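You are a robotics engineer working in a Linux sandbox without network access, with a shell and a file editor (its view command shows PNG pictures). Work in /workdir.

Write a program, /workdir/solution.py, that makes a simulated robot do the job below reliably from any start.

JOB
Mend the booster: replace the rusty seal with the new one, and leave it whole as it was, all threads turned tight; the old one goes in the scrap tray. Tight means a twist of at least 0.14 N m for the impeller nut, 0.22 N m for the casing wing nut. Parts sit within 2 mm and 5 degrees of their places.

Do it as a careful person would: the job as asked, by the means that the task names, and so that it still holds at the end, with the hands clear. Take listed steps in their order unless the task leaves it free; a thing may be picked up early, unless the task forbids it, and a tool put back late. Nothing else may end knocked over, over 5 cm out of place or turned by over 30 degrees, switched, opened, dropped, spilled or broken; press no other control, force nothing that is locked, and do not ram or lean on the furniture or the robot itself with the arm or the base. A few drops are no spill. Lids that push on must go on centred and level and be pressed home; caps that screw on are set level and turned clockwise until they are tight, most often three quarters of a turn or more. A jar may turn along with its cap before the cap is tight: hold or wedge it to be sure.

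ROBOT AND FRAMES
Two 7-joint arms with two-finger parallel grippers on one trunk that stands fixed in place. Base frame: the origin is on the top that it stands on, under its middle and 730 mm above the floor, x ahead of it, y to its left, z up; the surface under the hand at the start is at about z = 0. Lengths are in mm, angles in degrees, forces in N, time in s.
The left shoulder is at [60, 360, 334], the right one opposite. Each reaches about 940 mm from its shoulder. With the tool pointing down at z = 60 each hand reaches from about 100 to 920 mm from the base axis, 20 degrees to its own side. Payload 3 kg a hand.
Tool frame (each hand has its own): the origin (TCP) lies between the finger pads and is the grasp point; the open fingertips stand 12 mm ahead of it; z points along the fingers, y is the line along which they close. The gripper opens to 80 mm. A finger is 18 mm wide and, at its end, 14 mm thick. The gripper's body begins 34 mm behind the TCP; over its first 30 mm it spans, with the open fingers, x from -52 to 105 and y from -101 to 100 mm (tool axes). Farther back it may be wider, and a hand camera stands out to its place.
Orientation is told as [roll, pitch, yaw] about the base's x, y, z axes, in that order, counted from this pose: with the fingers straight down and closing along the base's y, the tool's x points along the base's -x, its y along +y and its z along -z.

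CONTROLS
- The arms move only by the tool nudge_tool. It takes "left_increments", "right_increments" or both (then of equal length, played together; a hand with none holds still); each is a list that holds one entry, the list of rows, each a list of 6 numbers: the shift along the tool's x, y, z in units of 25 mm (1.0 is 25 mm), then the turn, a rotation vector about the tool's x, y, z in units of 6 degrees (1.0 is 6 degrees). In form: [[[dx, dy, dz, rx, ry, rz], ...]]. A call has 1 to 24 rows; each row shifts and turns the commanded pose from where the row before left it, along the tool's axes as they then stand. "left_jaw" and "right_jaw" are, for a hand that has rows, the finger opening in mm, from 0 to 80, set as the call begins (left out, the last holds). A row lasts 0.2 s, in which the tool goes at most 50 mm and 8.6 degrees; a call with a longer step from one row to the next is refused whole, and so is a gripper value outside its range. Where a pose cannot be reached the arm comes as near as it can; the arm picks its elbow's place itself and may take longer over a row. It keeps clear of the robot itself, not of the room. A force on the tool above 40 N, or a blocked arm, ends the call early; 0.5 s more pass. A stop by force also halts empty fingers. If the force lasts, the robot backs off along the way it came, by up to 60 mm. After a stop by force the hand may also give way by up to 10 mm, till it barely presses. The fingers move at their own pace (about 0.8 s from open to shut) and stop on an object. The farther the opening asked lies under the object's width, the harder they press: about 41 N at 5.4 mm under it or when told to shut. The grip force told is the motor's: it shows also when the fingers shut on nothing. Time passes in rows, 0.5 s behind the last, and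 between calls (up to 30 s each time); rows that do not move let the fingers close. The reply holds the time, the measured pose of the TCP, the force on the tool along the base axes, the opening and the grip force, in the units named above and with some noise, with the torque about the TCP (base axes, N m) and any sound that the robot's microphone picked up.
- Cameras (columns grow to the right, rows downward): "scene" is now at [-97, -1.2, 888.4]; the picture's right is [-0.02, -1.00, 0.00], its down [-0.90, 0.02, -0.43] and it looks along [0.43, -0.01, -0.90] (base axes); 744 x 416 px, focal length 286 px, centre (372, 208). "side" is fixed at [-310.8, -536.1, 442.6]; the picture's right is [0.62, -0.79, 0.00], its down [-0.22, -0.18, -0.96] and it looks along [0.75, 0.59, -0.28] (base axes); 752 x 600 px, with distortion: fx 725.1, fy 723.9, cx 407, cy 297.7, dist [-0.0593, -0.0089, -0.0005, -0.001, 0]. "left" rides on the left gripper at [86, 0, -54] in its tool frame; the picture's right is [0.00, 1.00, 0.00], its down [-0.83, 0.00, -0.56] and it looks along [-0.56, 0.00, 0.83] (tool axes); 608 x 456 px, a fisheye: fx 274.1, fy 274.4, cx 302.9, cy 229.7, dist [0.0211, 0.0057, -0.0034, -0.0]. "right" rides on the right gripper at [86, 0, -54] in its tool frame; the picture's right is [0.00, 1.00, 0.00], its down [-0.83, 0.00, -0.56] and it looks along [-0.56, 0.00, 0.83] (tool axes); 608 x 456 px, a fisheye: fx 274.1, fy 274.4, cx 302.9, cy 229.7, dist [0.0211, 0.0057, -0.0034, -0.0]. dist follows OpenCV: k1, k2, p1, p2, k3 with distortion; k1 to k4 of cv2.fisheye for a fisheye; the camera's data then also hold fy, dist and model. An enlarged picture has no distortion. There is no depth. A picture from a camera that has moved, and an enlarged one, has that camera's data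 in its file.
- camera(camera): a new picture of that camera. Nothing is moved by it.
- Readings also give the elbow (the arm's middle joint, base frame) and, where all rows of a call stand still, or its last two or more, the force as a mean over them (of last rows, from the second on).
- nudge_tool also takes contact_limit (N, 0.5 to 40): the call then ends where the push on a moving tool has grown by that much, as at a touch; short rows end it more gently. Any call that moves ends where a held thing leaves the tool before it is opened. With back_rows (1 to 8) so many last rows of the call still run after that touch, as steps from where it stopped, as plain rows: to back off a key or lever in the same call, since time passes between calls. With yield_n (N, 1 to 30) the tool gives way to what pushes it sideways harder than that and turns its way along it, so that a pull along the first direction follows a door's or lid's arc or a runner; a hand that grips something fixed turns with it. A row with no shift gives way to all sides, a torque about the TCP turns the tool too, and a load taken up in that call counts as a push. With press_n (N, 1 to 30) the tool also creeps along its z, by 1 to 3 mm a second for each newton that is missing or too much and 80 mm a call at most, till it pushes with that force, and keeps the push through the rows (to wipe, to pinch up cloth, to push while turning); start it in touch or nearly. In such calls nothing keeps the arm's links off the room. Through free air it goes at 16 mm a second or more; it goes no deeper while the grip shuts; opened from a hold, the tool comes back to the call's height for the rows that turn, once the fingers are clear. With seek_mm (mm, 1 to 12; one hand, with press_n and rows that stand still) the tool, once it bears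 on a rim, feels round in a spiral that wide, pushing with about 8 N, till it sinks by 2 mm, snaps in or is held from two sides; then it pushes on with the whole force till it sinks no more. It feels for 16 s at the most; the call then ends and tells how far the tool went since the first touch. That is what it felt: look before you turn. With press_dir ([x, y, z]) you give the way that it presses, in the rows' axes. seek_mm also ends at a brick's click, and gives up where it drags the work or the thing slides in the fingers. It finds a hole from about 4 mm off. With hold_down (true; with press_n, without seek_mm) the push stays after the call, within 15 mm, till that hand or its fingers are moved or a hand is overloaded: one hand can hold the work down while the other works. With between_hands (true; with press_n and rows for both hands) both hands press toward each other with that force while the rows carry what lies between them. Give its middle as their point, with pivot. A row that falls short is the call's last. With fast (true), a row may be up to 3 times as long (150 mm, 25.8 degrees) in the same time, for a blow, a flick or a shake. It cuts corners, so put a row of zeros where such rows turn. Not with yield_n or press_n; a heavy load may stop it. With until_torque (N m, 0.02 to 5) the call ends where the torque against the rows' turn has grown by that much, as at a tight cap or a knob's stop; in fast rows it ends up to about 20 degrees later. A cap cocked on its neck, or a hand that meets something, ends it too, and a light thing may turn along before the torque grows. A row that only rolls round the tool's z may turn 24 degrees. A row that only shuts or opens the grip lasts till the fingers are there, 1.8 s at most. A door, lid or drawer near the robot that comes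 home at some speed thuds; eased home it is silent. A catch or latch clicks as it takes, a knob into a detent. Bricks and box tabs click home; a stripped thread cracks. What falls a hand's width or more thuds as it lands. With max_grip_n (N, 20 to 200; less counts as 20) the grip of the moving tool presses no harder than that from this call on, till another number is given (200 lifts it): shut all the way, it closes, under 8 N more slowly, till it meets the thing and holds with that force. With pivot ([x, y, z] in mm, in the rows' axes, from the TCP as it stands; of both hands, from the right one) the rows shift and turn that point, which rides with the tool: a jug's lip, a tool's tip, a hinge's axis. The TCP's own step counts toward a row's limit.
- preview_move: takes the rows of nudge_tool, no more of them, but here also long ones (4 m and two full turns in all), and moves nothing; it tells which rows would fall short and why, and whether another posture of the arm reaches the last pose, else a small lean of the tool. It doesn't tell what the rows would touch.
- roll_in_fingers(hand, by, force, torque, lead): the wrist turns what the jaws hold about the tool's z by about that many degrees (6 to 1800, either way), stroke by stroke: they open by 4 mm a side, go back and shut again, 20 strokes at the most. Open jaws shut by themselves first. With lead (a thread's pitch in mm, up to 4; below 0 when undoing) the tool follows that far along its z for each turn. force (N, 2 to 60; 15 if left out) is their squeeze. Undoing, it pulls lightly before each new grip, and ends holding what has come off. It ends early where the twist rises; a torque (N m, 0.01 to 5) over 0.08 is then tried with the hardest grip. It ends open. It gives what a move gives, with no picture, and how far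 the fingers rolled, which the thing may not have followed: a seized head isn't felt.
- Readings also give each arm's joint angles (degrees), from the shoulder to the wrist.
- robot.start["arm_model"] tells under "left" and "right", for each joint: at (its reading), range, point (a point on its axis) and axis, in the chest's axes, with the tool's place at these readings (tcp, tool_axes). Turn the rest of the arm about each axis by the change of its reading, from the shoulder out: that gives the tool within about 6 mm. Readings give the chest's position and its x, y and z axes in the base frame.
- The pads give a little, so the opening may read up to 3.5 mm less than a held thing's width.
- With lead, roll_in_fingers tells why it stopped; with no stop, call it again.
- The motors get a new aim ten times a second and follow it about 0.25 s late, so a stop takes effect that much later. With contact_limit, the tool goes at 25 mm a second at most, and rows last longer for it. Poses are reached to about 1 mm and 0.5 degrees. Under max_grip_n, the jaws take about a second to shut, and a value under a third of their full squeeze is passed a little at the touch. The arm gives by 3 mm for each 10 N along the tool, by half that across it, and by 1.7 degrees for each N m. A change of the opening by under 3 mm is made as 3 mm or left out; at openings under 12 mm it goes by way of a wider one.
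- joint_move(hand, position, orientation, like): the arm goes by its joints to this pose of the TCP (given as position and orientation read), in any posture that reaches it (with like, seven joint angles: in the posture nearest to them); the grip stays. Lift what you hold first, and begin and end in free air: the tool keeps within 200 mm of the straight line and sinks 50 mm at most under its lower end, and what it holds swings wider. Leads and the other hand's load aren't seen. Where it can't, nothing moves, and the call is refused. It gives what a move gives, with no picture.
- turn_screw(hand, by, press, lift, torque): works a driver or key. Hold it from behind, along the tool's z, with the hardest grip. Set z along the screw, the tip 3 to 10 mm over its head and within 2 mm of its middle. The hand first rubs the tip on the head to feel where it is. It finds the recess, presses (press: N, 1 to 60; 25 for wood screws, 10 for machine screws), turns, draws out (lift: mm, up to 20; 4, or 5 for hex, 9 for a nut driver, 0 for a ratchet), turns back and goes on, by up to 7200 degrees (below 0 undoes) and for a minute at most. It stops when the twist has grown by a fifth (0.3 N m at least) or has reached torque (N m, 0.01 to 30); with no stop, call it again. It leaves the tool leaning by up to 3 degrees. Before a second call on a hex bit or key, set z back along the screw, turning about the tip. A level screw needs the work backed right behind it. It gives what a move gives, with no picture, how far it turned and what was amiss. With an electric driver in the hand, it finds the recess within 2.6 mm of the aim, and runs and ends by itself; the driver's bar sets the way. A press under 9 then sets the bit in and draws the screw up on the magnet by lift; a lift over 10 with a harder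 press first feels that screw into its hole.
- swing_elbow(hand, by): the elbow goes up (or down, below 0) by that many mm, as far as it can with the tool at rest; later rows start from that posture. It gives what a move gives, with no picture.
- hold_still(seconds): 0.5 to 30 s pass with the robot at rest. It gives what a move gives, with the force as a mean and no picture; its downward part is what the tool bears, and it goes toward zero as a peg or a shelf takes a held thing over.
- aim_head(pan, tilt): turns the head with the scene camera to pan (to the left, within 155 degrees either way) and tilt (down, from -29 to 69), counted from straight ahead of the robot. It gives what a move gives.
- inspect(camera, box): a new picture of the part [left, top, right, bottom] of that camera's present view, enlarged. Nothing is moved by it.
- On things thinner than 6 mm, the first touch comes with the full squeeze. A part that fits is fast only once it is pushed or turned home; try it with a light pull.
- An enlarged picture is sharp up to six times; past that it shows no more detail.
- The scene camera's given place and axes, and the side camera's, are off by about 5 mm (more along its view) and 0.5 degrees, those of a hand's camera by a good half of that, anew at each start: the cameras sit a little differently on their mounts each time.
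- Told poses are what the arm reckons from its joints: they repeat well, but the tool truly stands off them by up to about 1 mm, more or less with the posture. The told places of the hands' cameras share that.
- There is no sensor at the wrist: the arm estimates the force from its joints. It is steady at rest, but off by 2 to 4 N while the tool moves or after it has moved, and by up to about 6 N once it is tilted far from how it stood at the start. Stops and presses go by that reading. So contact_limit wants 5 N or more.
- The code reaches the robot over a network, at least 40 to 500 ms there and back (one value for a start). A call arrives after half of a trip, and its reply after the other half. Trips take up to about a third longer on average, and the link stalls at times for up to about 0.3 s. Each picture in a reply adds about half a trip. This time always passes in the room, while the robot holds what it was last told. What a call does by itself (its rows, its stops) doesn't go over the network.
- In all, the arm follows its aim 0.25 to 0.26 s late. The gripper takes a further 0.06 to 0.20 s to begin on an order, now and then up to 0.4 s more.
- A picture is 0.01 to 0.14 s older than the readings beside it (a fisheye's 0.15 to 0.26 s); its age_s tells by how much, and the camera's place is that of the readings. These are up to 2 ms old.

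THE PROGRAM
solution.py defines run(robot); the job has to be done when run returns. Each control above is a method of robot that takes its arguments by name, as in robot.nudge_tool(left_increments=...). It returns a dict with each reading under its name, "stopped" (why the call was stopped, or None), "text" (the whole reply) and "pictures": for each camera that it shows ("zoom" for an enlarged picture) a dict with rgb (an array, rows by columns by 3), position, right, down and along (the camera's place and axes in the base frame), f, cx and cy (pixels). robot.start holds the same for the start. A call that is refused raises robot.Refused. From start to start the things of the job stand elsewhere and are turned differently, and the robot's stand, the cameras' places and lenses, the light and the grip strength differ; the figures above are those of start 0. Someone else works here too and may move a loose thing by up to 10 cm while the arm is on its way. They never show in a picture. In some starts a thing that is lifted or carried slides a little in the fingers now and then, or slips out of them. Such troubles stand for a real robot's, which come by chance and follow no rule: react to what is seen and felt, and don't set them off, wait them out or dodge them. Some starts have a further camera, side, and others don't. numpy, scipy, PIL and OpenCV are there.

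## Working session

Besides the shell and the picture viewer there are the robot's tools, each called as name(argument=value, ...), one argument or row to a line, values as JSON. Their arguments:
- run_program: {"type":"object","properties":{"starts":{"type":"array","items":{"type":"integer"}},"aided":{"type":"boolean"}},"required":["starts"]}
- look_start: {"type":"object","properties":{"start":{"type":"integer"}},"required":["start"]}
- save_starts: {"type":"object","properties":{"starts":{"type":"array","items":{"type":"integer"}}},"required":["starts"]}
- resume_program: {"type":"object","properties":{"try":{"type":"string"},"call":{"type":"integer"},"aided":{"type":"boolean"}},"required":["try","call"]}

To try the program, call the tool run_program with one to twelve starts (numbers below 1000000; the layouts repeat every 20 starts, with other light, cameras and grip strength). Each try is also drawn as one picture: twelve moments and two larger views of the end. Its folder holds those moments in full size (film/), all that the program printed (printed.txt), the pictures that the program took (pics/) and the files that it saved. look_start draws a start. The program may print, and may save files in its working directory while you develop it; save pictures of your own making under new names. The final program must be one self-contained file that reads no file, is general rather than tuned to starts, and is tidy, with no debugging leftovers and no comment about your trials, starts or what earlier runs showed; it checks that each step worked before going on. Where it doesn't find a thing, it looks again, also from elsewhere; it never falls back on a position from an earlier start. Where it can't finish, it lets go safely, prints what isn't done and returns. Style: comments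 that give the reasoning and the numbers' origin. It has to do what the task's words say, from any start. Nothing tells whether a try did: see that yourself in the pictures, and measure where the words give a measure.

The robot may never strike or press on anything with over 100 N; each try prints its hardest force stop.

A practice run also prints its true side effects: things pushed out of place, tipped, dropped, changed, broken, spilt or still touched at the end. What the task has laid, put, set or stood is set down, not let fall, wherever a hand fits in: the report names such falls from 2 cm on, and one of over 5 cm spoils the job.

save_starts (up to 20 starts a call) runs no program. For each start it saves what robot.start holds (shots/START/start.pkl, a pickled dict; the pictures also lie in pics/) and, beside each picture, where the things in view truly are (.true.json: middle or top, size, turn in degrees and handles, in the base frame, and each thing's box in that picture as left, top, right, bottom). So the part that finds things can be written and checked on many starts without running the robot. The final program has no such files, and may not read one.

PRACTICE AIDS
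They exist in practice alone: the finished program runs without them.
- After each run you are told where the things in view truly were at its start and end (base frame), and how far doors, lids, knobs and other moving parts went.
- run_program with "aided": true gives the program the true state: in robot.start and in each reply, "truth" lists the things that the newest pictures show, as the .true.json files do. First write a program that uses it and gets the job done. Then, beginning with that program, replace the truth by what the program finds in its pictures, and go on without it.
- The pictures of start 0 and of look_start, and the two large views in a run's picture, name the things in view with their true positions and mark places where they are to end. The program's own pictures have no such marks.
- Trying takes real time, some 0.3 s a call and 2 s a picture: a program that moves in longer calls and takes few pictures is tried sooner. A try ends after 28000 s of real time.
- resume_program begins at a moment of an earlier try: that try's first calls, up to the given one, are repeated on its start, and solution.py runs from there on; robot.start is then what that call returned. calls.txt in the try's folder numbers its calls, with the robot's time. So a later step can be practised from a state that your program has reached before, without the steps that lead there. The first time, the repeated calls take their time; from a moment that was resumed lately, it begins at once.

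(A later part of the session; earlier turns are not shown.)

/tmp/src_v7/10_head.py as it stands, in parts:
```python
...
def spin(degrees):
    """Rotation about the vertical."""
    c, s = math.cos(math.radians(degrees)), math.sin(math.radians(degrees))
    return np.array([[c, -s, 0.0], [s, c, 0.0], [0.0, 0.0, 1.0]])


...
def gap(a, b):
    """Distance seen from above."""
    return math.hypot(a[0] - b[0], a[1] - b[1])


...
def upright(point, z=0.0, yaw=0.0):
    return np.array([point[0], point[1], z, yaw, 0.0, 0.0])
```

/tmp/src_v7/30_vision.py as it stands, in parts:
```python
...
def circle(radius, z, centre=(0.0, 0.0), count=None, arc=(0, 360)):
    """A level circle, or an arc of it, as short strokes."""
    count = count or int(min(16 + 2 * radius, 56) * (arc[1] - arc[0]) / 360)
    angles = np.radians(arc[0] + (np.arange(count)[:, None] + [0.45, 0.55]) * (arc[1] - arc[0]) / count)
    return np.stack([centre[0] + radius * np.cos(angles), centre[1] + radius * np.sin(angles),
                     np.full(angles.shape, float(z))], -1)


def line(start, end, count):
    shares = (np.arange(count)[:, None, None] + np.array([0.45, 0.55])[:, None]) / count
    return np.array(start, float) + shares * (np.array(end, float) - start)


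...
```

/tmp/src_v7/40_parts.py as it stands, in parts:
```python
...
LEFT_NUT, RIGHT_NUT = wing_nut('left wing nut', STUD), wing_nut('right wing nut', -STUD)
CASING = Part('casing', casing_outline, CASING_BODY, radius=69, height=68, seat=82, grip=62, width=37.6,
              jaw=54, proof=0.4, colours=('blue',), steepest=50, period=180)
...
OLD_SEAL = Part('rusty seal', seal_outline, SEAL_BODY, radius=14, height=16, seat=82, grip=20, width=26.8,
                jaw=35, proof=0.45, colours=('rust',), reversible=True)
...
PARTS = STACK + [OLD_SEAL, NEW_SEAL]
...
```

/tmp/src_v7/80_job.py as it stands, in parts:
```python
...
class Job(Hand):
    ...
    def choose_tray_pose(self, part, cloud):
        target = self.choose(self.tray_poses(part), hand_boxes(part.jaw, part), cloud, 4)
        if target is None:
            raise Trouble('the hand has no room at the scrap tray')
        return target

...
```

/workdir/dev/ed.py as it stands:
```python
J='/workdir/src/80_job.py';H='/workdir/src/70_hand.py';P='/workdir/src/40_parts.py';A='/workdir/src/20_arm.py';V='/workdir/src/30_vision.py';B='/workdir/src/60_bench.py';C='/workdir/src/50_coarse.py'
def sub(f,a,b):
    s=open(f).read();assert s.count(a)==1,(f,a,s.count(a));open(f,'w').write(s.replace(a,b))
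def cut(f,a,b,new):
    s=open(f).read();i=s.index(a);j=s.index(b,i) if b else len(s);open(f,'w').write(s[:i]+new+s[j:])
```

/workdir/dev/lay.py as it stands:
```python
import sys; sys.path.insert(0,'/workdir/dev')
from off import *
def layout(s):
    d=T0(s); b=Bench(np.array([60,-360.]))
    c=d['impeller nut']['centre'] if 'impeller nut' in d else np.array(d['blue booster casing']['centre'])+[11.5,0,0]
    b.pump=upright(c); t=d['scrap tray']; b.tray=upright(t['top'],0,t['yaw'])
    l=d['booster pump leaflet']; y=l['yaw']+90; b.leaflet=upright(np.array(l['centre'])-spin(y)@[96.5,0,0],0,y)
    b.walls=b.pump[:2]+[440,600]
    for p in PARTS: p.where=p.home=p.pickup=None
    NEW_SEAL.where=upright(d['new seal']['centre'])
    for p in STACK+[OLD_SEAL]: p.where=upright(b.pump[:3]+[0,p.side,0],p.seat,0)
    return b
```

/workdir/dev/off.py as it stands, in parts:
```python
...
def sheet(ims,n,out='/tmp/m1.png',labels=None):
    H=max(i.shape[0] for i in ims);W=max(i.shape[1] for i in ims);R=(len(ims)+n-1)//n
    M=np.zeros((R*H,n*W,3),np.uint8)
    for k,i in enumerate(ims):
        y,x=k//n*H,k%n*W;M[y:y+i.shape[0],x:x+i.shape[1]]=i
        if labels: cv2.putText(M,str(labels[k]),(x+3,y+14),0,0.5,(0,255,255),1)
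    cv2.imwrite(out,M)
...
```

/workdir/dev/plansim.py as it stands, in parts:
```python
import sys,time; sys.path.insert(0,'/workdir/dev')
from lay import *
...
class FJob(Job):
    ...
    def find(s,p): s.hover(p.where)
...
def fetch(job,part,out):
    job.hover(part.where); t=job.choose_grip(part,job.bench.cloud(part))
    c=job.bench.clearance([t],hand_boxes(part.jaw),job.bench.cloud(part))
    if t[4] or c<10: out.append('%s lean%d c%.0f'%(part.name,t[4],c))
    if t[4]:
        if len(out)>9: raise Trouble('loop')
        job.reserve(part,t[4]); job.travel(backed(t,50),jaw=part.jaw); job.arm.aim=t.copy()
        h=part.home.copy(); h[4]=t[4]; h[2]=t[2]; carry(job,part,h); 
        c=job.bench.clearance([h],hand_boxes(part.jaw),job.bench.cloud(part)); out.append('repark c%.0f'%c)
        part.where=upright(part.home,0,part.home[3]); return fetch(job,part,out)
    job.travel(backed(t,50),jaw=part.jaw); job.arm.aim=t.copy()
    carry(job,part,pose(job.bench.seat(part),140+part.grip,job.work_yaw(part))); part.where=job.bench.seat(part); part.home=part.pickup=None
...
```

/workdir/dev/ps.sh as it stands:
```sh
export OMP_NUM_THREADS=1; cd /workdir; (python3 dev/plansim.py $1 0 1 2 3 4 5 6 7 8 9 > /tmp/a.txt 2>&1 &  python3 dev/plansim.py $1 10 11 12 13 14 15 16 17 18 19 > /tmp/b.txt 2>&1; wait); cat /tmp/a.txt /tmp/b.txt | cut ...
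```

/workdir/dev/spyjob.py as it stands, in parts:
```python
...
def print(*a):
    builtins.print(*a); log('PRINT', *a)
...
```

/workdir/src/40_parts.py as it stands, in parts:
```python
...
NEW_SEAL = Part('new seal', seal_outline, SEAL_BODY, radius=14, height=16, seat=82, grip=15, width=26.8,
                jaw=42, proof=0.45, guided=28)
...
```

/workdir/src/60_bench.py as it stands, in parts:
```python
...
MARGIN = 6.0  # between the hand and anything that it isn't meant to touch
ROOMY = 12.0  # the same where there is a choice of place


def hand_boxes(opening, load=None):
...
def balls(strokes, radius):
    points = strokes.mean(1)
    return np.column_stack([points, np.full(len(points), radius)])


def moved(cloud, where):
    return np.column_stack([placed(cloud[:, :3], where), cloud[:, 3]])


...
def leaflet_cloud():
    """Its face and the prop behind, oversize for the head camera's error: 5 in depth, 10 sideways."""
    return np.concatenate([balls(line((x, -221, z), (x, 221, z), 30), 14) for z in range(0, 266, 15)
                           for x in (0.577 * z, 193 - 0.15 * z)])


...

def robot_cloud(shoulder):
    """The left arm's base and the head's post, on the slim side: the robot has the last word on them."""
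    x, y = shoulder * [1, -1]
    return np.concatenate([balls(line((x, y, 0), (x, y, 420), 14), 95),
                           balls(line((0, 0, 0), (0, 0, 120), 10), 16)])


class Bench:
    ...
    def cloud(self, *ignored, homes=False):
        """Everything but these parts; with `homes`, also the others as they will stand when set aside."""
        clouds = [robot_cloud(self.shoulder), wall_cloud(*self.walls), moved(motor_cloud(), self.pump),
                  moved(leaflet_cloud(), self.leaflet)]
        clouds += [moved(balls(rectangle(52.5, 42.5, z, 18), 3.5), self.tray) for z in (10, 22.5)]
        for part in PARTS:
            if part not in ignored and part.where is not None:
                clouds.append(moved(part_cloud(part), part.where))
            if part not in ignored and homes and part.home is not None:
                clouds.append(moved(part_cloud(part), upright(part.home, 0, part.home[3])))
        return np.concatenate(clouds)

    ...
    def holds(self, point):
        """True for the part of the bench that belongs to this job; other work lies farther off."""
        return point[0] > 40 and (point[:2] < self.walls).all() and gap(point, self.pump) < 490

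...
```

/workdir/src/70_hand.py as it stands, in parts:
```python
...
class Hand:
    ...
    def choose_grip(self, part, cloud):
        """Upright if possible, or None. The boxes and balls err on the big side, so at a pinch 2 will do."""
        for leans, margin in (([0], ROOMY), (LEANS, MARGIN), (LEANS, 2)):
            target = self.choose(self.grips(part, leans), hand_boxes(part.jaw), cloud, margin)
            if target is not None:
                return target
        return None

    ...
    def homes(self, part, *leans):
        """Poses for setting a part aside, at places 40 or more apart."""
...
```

View /tmp/m1.png

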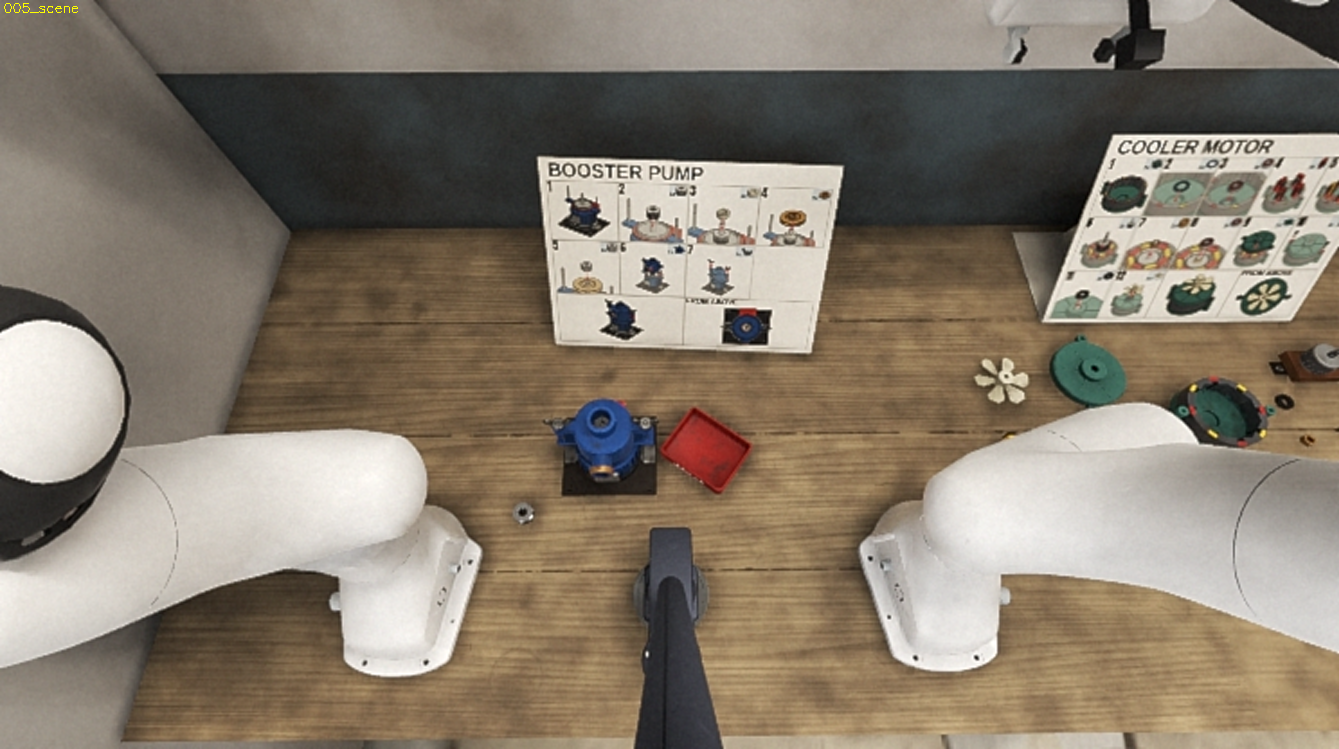

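```bash
cd /workdir && python3 - <<'E'
import sys; sys.path.insert(0,'/workdir/dev')
from ed import *
sub(B,'''        """True for the part of the bench that belongs to this job; other work lies farther off."""
        return point[0] > 40 and (point[:2] < self.walls).all() and gap(point, self.pump) < 490''',
'''        """True for the part of the bench that belongs to this job, less a hand's breadth at its sides."""
        return point[0] > 40 and (point[:2] < self.walls).all() and abs(point[1] - self.pump[1]) < WORKPLACE - 90''')
sub(B,"ROOMY = 12.0  # the same where there is a choice of place\n","ROOMY = 12.0  # the same where there is a choice of place\nWORKPLACE = 575.0  # of the bench to each side of the pump\n")
sub(B,'''def robot_cloud(shoulder):''','''def neighbour_cloud():
    """The next workplace, on the right: low parts at its border, and its own leaflet farther in."""
    return np.concatenate([balls(line((-150, -WORKPLACE - y, z), (400, -WORKPLACE - y, z), 22), 25)
                           for y, z in [(25, 20), (65, 20), *((160, z) for z in range(20, 280, 35))]])


def robot_cloud(shoulder):''')
sub(B,"""                  moved(leaflet_cloud(), self.leaflet)]""","""                  moved(leaflet_cloud(), self.leaflet), moved(neighbour_cloud(), self.pump)]""")
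E
grep -n "T0" dev/off.py | head -3; cat >> dev/lay.py <<'E'
_layout=layout
def layout(s):
    if s<20: return _layout(s)
    r=np.random.default_rng(s); b=_layout(int(r.integers(20)))
    y=r.uniform(-15,15); b.leaflet=upright(b.pump[:3]+[r.uniform(200,295),r.uniform(-130,95),0]-spin(y)@[96.5,0,0],0,y)
    if gap(b.tray,b.pump)<190: b.tray[3]=r.uniform(0,180)
    L=moved(leaflet_cloud(),b.leaflet); d=lambda c,p:(np.linalg.norm(c[:,:2]-p[:2],axis=1)-c[:,3]).min()
    if d(L,b.tray)<60 or d(L,b.pump)<75: return layout(s+100000)
    while True:
        p=b.pump[:3]+spin(r.uniform(0,360))@[r.choice([108,144,214,182,276,131,137,151,166,130,182,172,155,128,149,223,142,155,164,150]),0,0]
        if d(b.cloud(NEW_SEAL),p)>32 and gap(p,b.tray)>70 and p[0]>80 and p[1]-b.pump[1]>-130 and d(L,p)>35: break
    NEW_SEAL.where=upright(p); return b
E
cat > dev/rs.sh <<'E'
export OMP_NUM_THREADS=1; cd /workdir; (python3 dev/plansim.py 1 $(seq $1 2 $2) > /tmp/a.txt 2>&1 &  python3 dev/plansim.py 1 $(seq $(($1+1)) 2 $2) > /tmp/b.txt 2>&1; wait); cat /tmp/a.txt /tmp/b.txt | grep "FAIL\|Err" | cut -c1-230; cat /tmp/a.txt /tmp/b.txt | wc -l
E
sed -i 's/    job.hover(part.where); t=job.choose_grip(part,job.bench.cloud(part))/&\n    if t is None: raise Trouble("no grip "+part.name)/' dev/plansim.py
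bash dev/ps.sh 0 2>&1 | cut -c1-160 | grep "^7 \|FAIL"; time bash dev/rs.sh 100 199
```

```text
41:def T0(s):
7 prev 1467 top 290 42s 330,330 495,-375 390,-390 330,0 345,255 300,-60 | new seal lean12 c8 | repark c13
106 prev 5 top 215 0s FAIL the hand has no room at the scrap tray
118 prev 672 top 215 37s FAIL there is no room on the bench for the parts
174 prev 38 top 215 6s 525,-345 435,-375 375,-270 480,-315 330,-60 330,-135 | FAIL no grip new seal
100
real	3m40.073s
user	6m36.165s
sys	0m0.762s
```

```bash
cd /workdir && cat > /tmp/q.py <<'E'
import sys; sys.path.insert(0,'/workdir/dev')
import plansim
from plansim import *
import matplotlib; matplotlib.use('Agg'); import matplotlib.pyplot as plt
E
python3 /tmp/q.py 2>&1 | tail -1; cat > dev/map.py <<'E'
import sys; sys.path.insert(0,'/workdir/dev')
import plansim
from plansim import *
ims=[]
for s in map(int,sys.argv[1:]):
    b=layout(s); plansim.JOB=job=FJob(b); k=.55
    im=np.full((420,560,3),255,np.uint8); P=lambda p:(int(280-k*p[1]),int(410-k*p[0]))
    for c in b.cloud():
        if c[3]<500: cv2.circle(im,P(c),int(c[3]*k),(150,150,150),-1)
    cv2.circle(im,P(b.shoulder),int(320*k),(0,0,255)); cv2.line(im,P((b.walls[0],500)),P((b.walls[0],-500)),(0,0,0))
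    job.find(NEW_SEAL); st=b.cloud(*PARTS)
    try: NEW_SEAL.pickup=job.choose_grip(NEW_SEAL,st); OLD_SEAL.home=job.choose_tray_pose(OLD_SEAL,st)
    except Trouble as e: print(e)
    print(s,b.pump[:2],b.tray,NEW_SEAL.where[:2],NEW_SEAL.pickup,OLD_SEAL.home)
    for part,col,r in ((CASING,(255,0,0),5),(LEFT_NUT,(0,160,0),2)):
        for h in job.homes(part): cv2.circle(im,P(h),r,col,-1)
    ims.append(im)
sheet(ims,2,labels=sys.argv[1:])
E
python3 dev/map.py 7 106 118 174;  cat /tmp/a.txt /tmp/b.txt | sort -k3 -n -r | head -8 | cut -c1-170
```

```text
ModuleNotFoundError: No module named 'matplotlib'
7 [205.  90.] [ 208.  -55.    0. -126.    0.    0.] [116. 212.] [116.   212.    16.98  95.    12.  ] [208. -55.  24. 114.   0.]
the hand has no room at the scrap tray
106 [255. -10.] [ 258.  -160.     0.   173.6    0.     0. ] [195.08 106.49] [195.08 106.49  15.   -25.     0.  ] None
118 [205.  90.] [208.   -55.     0.    95.47   0.     0.  ] [153.15 216.81] [153.15 216.81  16.98 150.    12.  ] [208.   -55.    24.   110.47   0.  ]
174 [205.  90.] [208.   -55.     0.    20.32   0.     0.  ] [368.33 312.49] None [208.   -55.    24.   110.32   0.  ]
118 prev 672 top 215 37s FAIL there is no room on the bench for the parts
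193 prev 152 top 290 4s 510,-375 135,-45 405,-330 345,-30 345,-105 345,-180
131 prev 120 top 290 5s 330,180 135,105 390,-375 345,-150 525,-390 360,-210 | new seal lean-12 c20 | repark c22
175 prev 111 top 290 3s 525,-375 195,0 405,-345 315,-165 210,-75 360,-195
160 prev 92 top 290 6s 450,-420 375,-420 405,-315 180,-60 555,-285 375,-150 | tray lean 12 | new seal lean24 c7 | repark c21
145 prev 89 top 227 13s 345,120 135,90 390,-405 405,135 375,-135 375,-225 | tray lean 12 | new seal lean24 c6 | repark c15
194 prev 88 top 233 4s 375,-480 480,-450 390,-360 315,-165 525,-375 360,-195 | tray lean 20
184 prev 88 top 227 3s 495,-345 390,-360 420,-255 315,-30 330,-105 345,-165
```

View /tmp/m1.png

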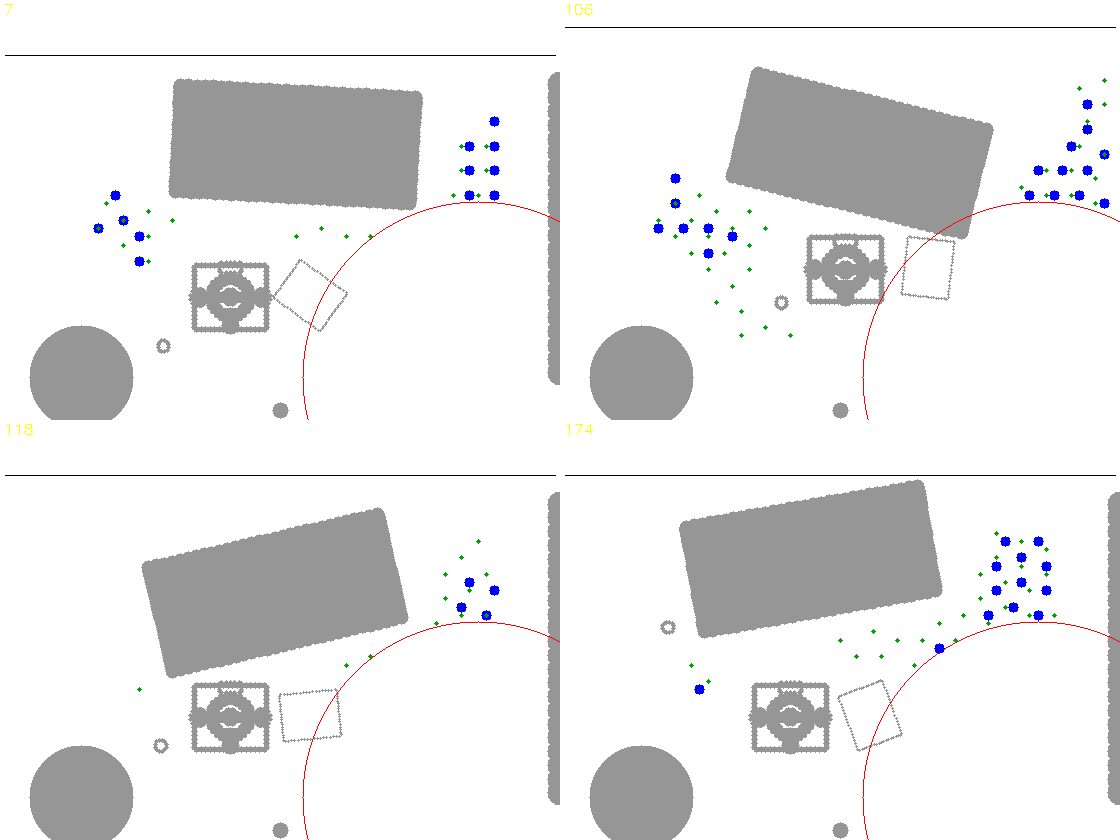

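```bash
cd /workdir && wc -l src/*.py && cat src/10_head.py src/20_arm.py
```

```text
   54 src/10_head.py
  188 src/20_arm.py
  297 src/30_vision.py
  282 src/40_parts.py
   46 src/50_coarse.py
  150 src/60_bench.py
  467 src/70_hand.py
  367 src/80_job.py
 1851 total
"""Replace the rusty shaft seal of the booster pump.

The leaflet shows the stack on the upright motor: seal, spacer, impeller and impeller nut on the
shaft, and the casing over them, held by two wing nuts. The pump is fixed to the bench, so the right
arm does all the work and the left one keeps out of its way.

Lengths are in mm, angles in degrees, forces in N and torques in N m, in the base frame unless said
otherwise. A hand's pose is [x, y, z, yaw, lean]. A thing's `where` is [x, y, z, yaw, tilt about x,
tilt about y], taken at the middle of its foot. The parts' sizes were measured in enlarged pictures.
"""
import functools
import itertools
import math
from dataclasses import dataclass
from typing import Callable

import cv2
import numpy as np
from scipy.optimize import least_squares
from scipy.spatial.transform import Rotation


class Trouble(Exception):
    """A step can't be finished."""


class Mishap(Trouble):
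    """A step went wrong in a way that another try may mend."""


def spin(degrees):
    """Rotation about the vertical."""
    c, s = math.cos(math.radians(degrees)), math.sin(math.radians(degrees))
    return np.array([[c, -s, 0.0], [s, c, 0.0], [0.0, 0.0, 1.0]])


def wrap(degrees, period=360.0):
    """The equivalent angle that lies nearest to zero."""
    return (degrees + period / 2) % period - period / 2


def gap(a, b):
    """Distance seen from above."""
    return math.hypot(a[0] - b[0], a[1] - b[1])


def bearing(origin, point):
    return math.degrees(math.atan2(point[1] - origin[1], point[0] - origin[0]))


def upright(point, z=0.0, yaw=0.0):
    return np.array([point[0], point[1], z, yaw, 0.0, 0.0])


# ------------------------------------------------------------------ the arms

DOWN = np.diag([-1.0, 1.0, -1.0])  # tool axes at roll = pitch = yaw = 0
FINGERTIP = 12.4  # the fingertips' lead over the TCP
WRIST = 207.0  # behind the TCP
FOLDED = 305.0  # with the wrist nearer to its shoulder, seen from above, the elbow swings out and down
STRETCHED = 785.0  # the farthest that it gets
TRAVEL = 215.0  # TCP height at which the empty hand passes over the pump, even with its casing askew
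STILL = [[0.0] * 6]  # a row that doesn't move


def tool_axes(yaw, lean=0.0):
    """Tool axes as columns. A positive lean moves the wrist toward the camera's side."""
    return spin(yaw) @ DOWN @ Rotation.from_euler('y', -lean, degrees=True).as_matrix()


def pose(point, z, yaw, lean=0.0):
    return np.array([point[0], point[1], z, yaw, lean], float)


def backed(target, distance):
    """The pose drawn back along its own fingers."""
    return target - np.append(tool_axes(*target[3:])[:, 2] * distance, [0, 0])


def aloft(target, height=TRAVEL):
    """The pose drawn back to that height, or straight up if the fingers lie too flat for that."""
    rise = max(height - target[2], 0)
    if abs(target[4]) > 42:
        return target + [0, 0, rise, 0, 0]
    return backed(target, rise / math.cos(math.radians(target[4])))


def between(start, targets, step, turn):
    """Poses from `start` through the targets, at most `step` mm and `turn` degrees apart."""
    poses = []
    for target in targets:
        change = target - start
        count = math.ceil(max(np.linalg.norm(change[:3]) / step, np.linalg.norm(change[3:]) / turn))
        poses += [start + change * (i + 1) / count for i in range(count)]
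        start = target
    return poses or [start]


class Arm:
    """One arm. Rows are relative to a commanded pose that can't be read, so it is tracked in `aim`."""

    def __init__(self, robot, side):
        self.robot, self.side = robot, side
        self.shoulder = np.array(robot.start['arm_model'][side]['point'][0][:2])
        self.read(robot.start)
        self.rebase()

    def read(self, reply):
        self.position = np.array(reply[self.side + '_position'], float)
        angles = reply[self.side + '_orientation']
        self.axes = Rotation.from_euler('xyz', angles, degrees=True).as_matrix() @ DOWN
        self.force = np.array(reply[self.side + '_ft_force'], float)
        self.twist = reply[self.side + '_moment'][2]
        self.opening = reply[self.side + '_opening']
        self.elbow = np.array(reply[self.side + '_elbow'], float)
        self.joints = reply[self.side + '_joint angles']
        self.stop = reply['stopped'] or ''

    def measured(self):
        closing = self.axes[:, 1]
        yaw = math.degrees(math.atan2(-closing[0], closing[1]))
        rough = bearing(self.shoulder, self.position) - self.joints[6]  # yaw counts on past 180, as the wrist does
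        return np.array([*self.position, rough + wrap(yaw - rough), -math.degrees(math.asin(self.axes[2, 0]))])

    def rebase(self):
        """Take the measured pose for the commanded one: true in free air and after a stop."""
        self.aim, self.aim_axes = self.measured(), self.axes

    def middle_yaw(self, point):
        """The hand's yaw over a point when the last joint is mid-range; it has 164 either way."""
        return bearing(self.shoulder, point) + 45

    def span(self, there):
        """From the shoulder to the wrist, seen from above."""
        return gap(backed(there, WRIST), self.shoulder)

    def can_lean(self, point, yaw, lean):
        """Low over the bench the wrist is about straight, so it can't lean toward the shoulder."""
        return not lean or abs(wrap(yaw + 180 * (lean > 0) - bearing(self.shoulder, point))) <= 140

    def unfolded(self, there):
        """The pose moved straight away from the shoulder, as far as the elbow needs to stay up."""
        outward = spin(bearing(self.shoulder, backed(there, WRIST)))[:, 0]
        return there + [*outward * max(FOLDED + 3 - self.span(there), 0), 0, 0]

    def rows(self, poses):
        rows, axes, place = [], self.aim_axes, self.aim[:3]
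        for there in poses:
            turned = tool_axes(*there[3:])
            turn = Rotation.from_matrix(axes.T @ turned).as_rotvec(degrees=True)
            rows.append([*(axes.T @ (there[:3] - place) / 25), *(turn / 6)])
            axes, place = turned, there[:3]
        return np.array(rows).tolist()

    def play(self, rows, jaw=None, **options):
        """Send rows, 24 to a call. False if they were cut short."""
        if jaw is not None:
            options[self.side + '_jaw'] = float(np.clip(jaw, 0, 80))
        for i in range(0, len(rows), 24):
            options[self.side + '_increments'] = [rows[i:i + 24]]
            reply = self.robot.nudge_tool(**options)
            self.read(reply)
            if 'out of reach' in reply['text'] and not self.stop:
                self.stop = 'out of reach'
            if "on the row's line" in self.stop:  # a touch; it is only ever sought straight ahead
                ahead = self.aim_axes @ rows[i][:3] / np.linalg.norm(rows[i][:3])
                self.aim[:3] += ahead * (ahead @ (self.position - self.aim[:3]))
            elif self.stop:
                self.rebase()
            if self.stop:
                return False
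        return True

    def go(self, *targets, step=40.0, rest=0, jaw=None, **options):
        """Move through the poses and stand for `rest` rows. False if stopped on the way."""
        rows = self.rows(between(self.aim, targets, step, 7.5))  # a row may turn by 8.6
        arrived = self.play(rows + STILL * rest, jaw, **options)
        if arrived:
            self.aim, self.aim_axes = targets[-1].copy(), tool_axes(*targets[-1][3:])
        return arrived

    def twirl(self, *moves, jaw=None, lead_in=(), **options):
        """Moves (rows, turn, rise) along the fingers' own axis, about which a row may turn by 24."""
        rows = [[0.0, 0.0, -rise / count / 25, 0.0, 0.0, -turn / count / 6]
                for count, turn, rise in moves for _ in range(count)]
        arrived = self.play([*lead_in, *np.array(rows).tolist()], jaw, **options)
        if arrived:
            _, turn, rise = np.sum(moves, axis=0)
            self.aim = self.aim + [*(-rise * self.aim_axes[:, 2]), turn, 0]
            self.aim_axes = self.aim_axes @ spin(-turn)
        return arrived

    def settle(self, target):
        """Go to a near pose in free air and take out the tracking's drift."""
        for _ in range(3):
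            if not self.go(target, step=10, rest=1):
                return False
            self.trim(0.7)
            if np.abs(self.position - target[:3]).max() < 0.4:
                break
        return True

    def trim(self, gain):
        """In free air, put a share of the miss down to drift; the rest is the arm's scatter of 0.3 mm."""
        self.aim[:3] += gain * (self.position - self.aim[:3])

    def raised(self, rise):
        return self.aim + [0, 0, rise, 0, 0]

    def jaws(self, opening):
        self.play(STILL, opening)

    def raise_elbow(self):
        """Left to itself the elbow drifts sideways, and the forearm would sweep where it isn't expected."""
        aside = ((self.elbow[:2] - self.shoulder) @ spin(bearing(self.shoulder, self.position))[:2, :2])[1]
        if abs(aside) > 25:
            self.read(self.robot.swing_elbow(hand=self.side, by=200))

    def untwist(self):
        """With the upper arm upright, joints 1 and 3 can wind against each other unseen."""
        turn = Rotation.from_matrix(tool_axes(*self.aim[3:]) @ DOWN).as_euler('xyz', degrees=True)
        for _ in range(3):
            if abs(self.joints[2]) < 75:
                return
            like = self.joints + np.sign(self.joints[2]) * np.array([60, 0, -60, 0, 0, 0, 0])
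            try:
                self.read(self.robot.joint_move(hand=self.side, position=self.aim[:3].tolist(),
                                                orientation=turn.tolist(), like=like.tolist()))
            except self.robot.Refused:
                return  # a wound posture still works; it only leaves less range
            self.rebase()

    def can_reach(self, *targets):
        """The robot's own verdict on a way; it knows its joints, its trunk and the other arm."""
        poses = between(self.aim, targets, 10, 3)
        if not all(min(FOLDED, self.span(self.aim) - 1) <= self.span(there) <= STRETCHED for there in poses):
            return False
        poses = [poses[round(i)] for i in np.linspace(len(poses) - 1, 0, 24, endpoint=False)[::-1]]
        reply = self.robot.preview_move(**{self.side + '_increments': [self.rows(poses)]})
        return 'every row is in reach' in reply['text']
```

```bash
cd /workdir && cat src/60_bench.py
```

```text
# ------------------------------------------------------------------ keeping clear

MARGIN = 6.0  # between the hand and anything that it isn't meant to touch
ROOMY = 12.0  # the same where there is a choice of place
WORKPLACE = 575.0  # of the bench to each side of the pump


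def hand_boxes(opening, load=None):
    """The hand as boxes [middle, half size] in tool axes, as measured in pictures and by touch."""
    half = opening / 2
    boxes = [[(0, 0, 2), (9.5, half + 14.5, 10.4)],  # fingers
             [(0, 0, -21), (11, half + 27, 13)],  # their shanks
             [(0, 0, -95), (27, 103, 61)],  # body
             [(27, 0, -67), (81, 17, 26)],  # camera and its bracket
             [(0, 0, -175), (46, 46, 90)]]  # flange and last joint
    if load:
        boxes.append([(0, 0, load.grip - load.height / 2), (load.radius, load.radius, load.height / 2)])
    return np.array(boxes)


def balls(strokes, radius):
    points = strokes.mean(1)
    return np.column_stack([points, np.full(len(points), radius)])


def moved(cloud, where):
    return np.column_stack([placed(cloud[:, :3], where), cloud[:, 3]])


def motor_cloud():
    """Base plate, shaft, motor, terminal box, feet, lugs and studs, as balls [x, y, z, radius]."""
    cloud = [balls(rectangle(58, 66, 4, 16), 6), balls(line((0, 0, 82), (0, 0, SHAFT_TOP - 6), 6), 6)]
    cloud += [balls(circle(37, z, count=24), 10) for z in (15, 30, 45, 60, 75)]
    cloud += [balls(rectangle(9, 20, z, 5) + [54, 0, 0], 5) for z in (30, 45, 60)]
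    for side in (-STUD, STUD):
        cloud += [balls(rectangle(11, 5, 10, 3) + [0, 0.97 * side, 0], 8),
                  balls(line((0, 0.7 * side, 72), (0, 1.1 * side, 72), 3), 11),
                  balls(line((0, side, 80), (0, side, STUD_TOP), 10), 4)]
    return np.concatenate(cloud)


def part_cloud(part):
    if part is CASING:
        return np.concatenate([balls(circle(31, z, count=20), 10) for z in (10, 35)] + [
            balls(circle(11, 60, count=8), 9), balls(line((0, -65, 37), (0, 65, 37), 10), 11),
            balls(line((-30, 0, 29), (-55, 0, 29), 3), 17)])
    return np.concatenate([balls(circle(part.radius - 4, z, count=12), 4) for z in (4, part.height - 4)])


def leaflet_cloud():
    """Its face and the prop behind, oversize for the head camera's error: 5 in depth, 10 sideways."""
    return np.concatenate([balls(line((x, -221, z), (x, 221, z), 30), 14) for z in range(0, 266, 15)
                           for x in (0.577 * z, 193 - 0.15 * z)])


def wall_cloud(ahead, left):
    """Balls so large that they are flat, set 25 nearer for the head camera's error."""
    return np.array([[ahead + 1e5, 0, 0, 1e5 + 25], [0, left + 1e5, 0, 1e5 + 25]])


def neighbour_cloud():
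    """The next workplace, on the right: low parts at its border, and its own leaflet farther in."""
    return np.concatenate([balls(line((-150, -WORKPLACE - y, z), (400, -WORKPLACE - y, z), 22), 25)
                           for y, z in [(25, 20), (65, 20), *((160, z) for z in range(20, 280, 35))]])


def robot_cloud(shoulder):
    """The left arm's base and the head's post, on the slim side: the robot has the last word on them."""
    x, y = shoulder * [1, -1]
    return np.concatenate([balls(line((x, y, 0), (x, y, 420), 14), 95),
                           balls(line((0, 0, 0), (0, 0, 120), 10), 16)])


class Bench:
    """What stands where, and how near the hand would come to it."""

    def __init__(self, shoulder):
        self.shoulder = shoulder
        self.pump = self.tray = self.leaflet = self.walls = None
        self.barred = []  # poses that the arm failed to get to

    def cloud(self, *ignored, homes=False):
        """Everything but these parts; with `homes`, also the others as they will stand when set aside."""
        clouds = [robot_cloud(self.shoulder), wall_cloud(*self.walls), moved(motor_cloud(), self.pump),
                  moved(leaflet_cloud(), self.leaflet), moved(neighbour_cloud(), self.pump)]
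        clouds += [moved(balls(rectangle(52.5, 42.5, z, 18), 3.5), self.tray) for z in (10, 22.5)]
        for part in PARTS:
            if part not in ignored and part.where is not None:
                clouds.append(moved(part_cloud(part), part.where))
            if part not in ignored and homes and part.home is not None:
                clouds.append(moved(part_cloud(part), upright(part.home, 0, part.home[3])))
        return np.concatenate(clouds)

    def seat(self, part):
        return upright(self.pump[:3] + spin(self.pump[3]) @ [0, part.side, 0], part.seat, self.pump[3])

    def vacant(self, places, part):
        """Those of the places at which nothing else is known to be."""
        others = [[*other.where[:2], other.where[2] + other.height / 2, min(other.radius, 30)]
                  for other in PARTS if other is not part and other.where is not None]
        for *middle, radius in [*self.cloud(part), *others, [*self.pump[:3], 52]]:
            places = places[np.linalg.norm(places - middle, axis=1) > radius + 1]
        return places

    def explains(self, part, where):
        """True if what looks like the part there is its twin, or something known that lies on the bench."""
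        if where[2] < 50:
            return not len(self.vacant(placed([[0, 0, part.height / 2]], where), part))
        return any(np.linalg.norm(other.where[:3] - where[:3]) < 10 for other in PARTS
                   if other.body is part.body and other is not part and other.where is not None)

    def holds(self, point):
        """True for the part of the bench that belongs to this job, less a hand's breadth at its sides."""
        return point[0] > 40 and (point[:2] < self.walls).all() and abs(point[1] - self.pump[1]) < WORKPLACE - 90

    def bars(self, there):
        return any(gap(aloft(there), aloft(failed)) < 20 and np.abs(there[3:] - failed[3:]).max() < 20
                   for failed in self.barred)

    def clearance(self, poses, boxes, cloud):
        """The least distance between the hand and anything else over these poses, up to 30."""
        least = 30.0
        for there in poses:
            axes = tool_axes(*there[3:])
            near = cloud[np.linalg.norm(cloud[:, :3] - backed(there, 110)[:3], axis=1) - cloud[:, 3] < 260]
            outside = np.abs(((near[:, :3] - there[:3]) @ axes)[:, None] - boxes[:, 0]) - boxes[:, 1]
            distances = (np.linalg.norm(np.maximum(outside, 0), axis=2) + np.minimum(outside.max(2), 0)).min(1)
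            # The wrist's bend lies 88 toward the shoulder and reaches 135 to each side.
            for side in (-65, 0, 65):
                bend = there[:3] - WRIST * axes[:, 2] + spin(bearing(there, self.shoulder)) @ [88, side, 0]
                distances = np.minimum(distances, np.linalg.norm(near[:, :3] - bend, axis=1) - 78)
            least = (distances - near[:, 3]).min(initial=least)
        return least

    def free_spots(self, part):
        """Places in reach with room for a part, the handiest first; none beside the head's post."""
        cloud = self.cloud(part, homes=True)
        spots = [spot for spot in BENCH + grid(600, 15)
                 if self.holds(spot) and spot[0] > 120 and FOLDED + 15 < gap(spot, self.shoulder) < STRETCHED - 25
                 and (np.linalg.norm(cloud[:, :2] - spot[:2], axis=1) - cloud[:, 3]).min() > part.radius + 20]
        handy = self.shoulder + [360, 100]
        return sorted(spots, key=lambda spot: gap(spot, self.pump) + 1.5 * gap(spot, handy))

    def hinders(self, part, home):
        """True if the part, set aside like that, would be in the hand's way to another."""
        body = moved(part_cloud(part), upright(home, 0, home[3]))
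        return any(self.clearance([there], hand_boxes(other.jaw, other), body) < ROOMY
                   for other in PARTS if other is not part
                   for there in (other.home, other.pickup) if there is not None and gap(there, home) < 220)
```

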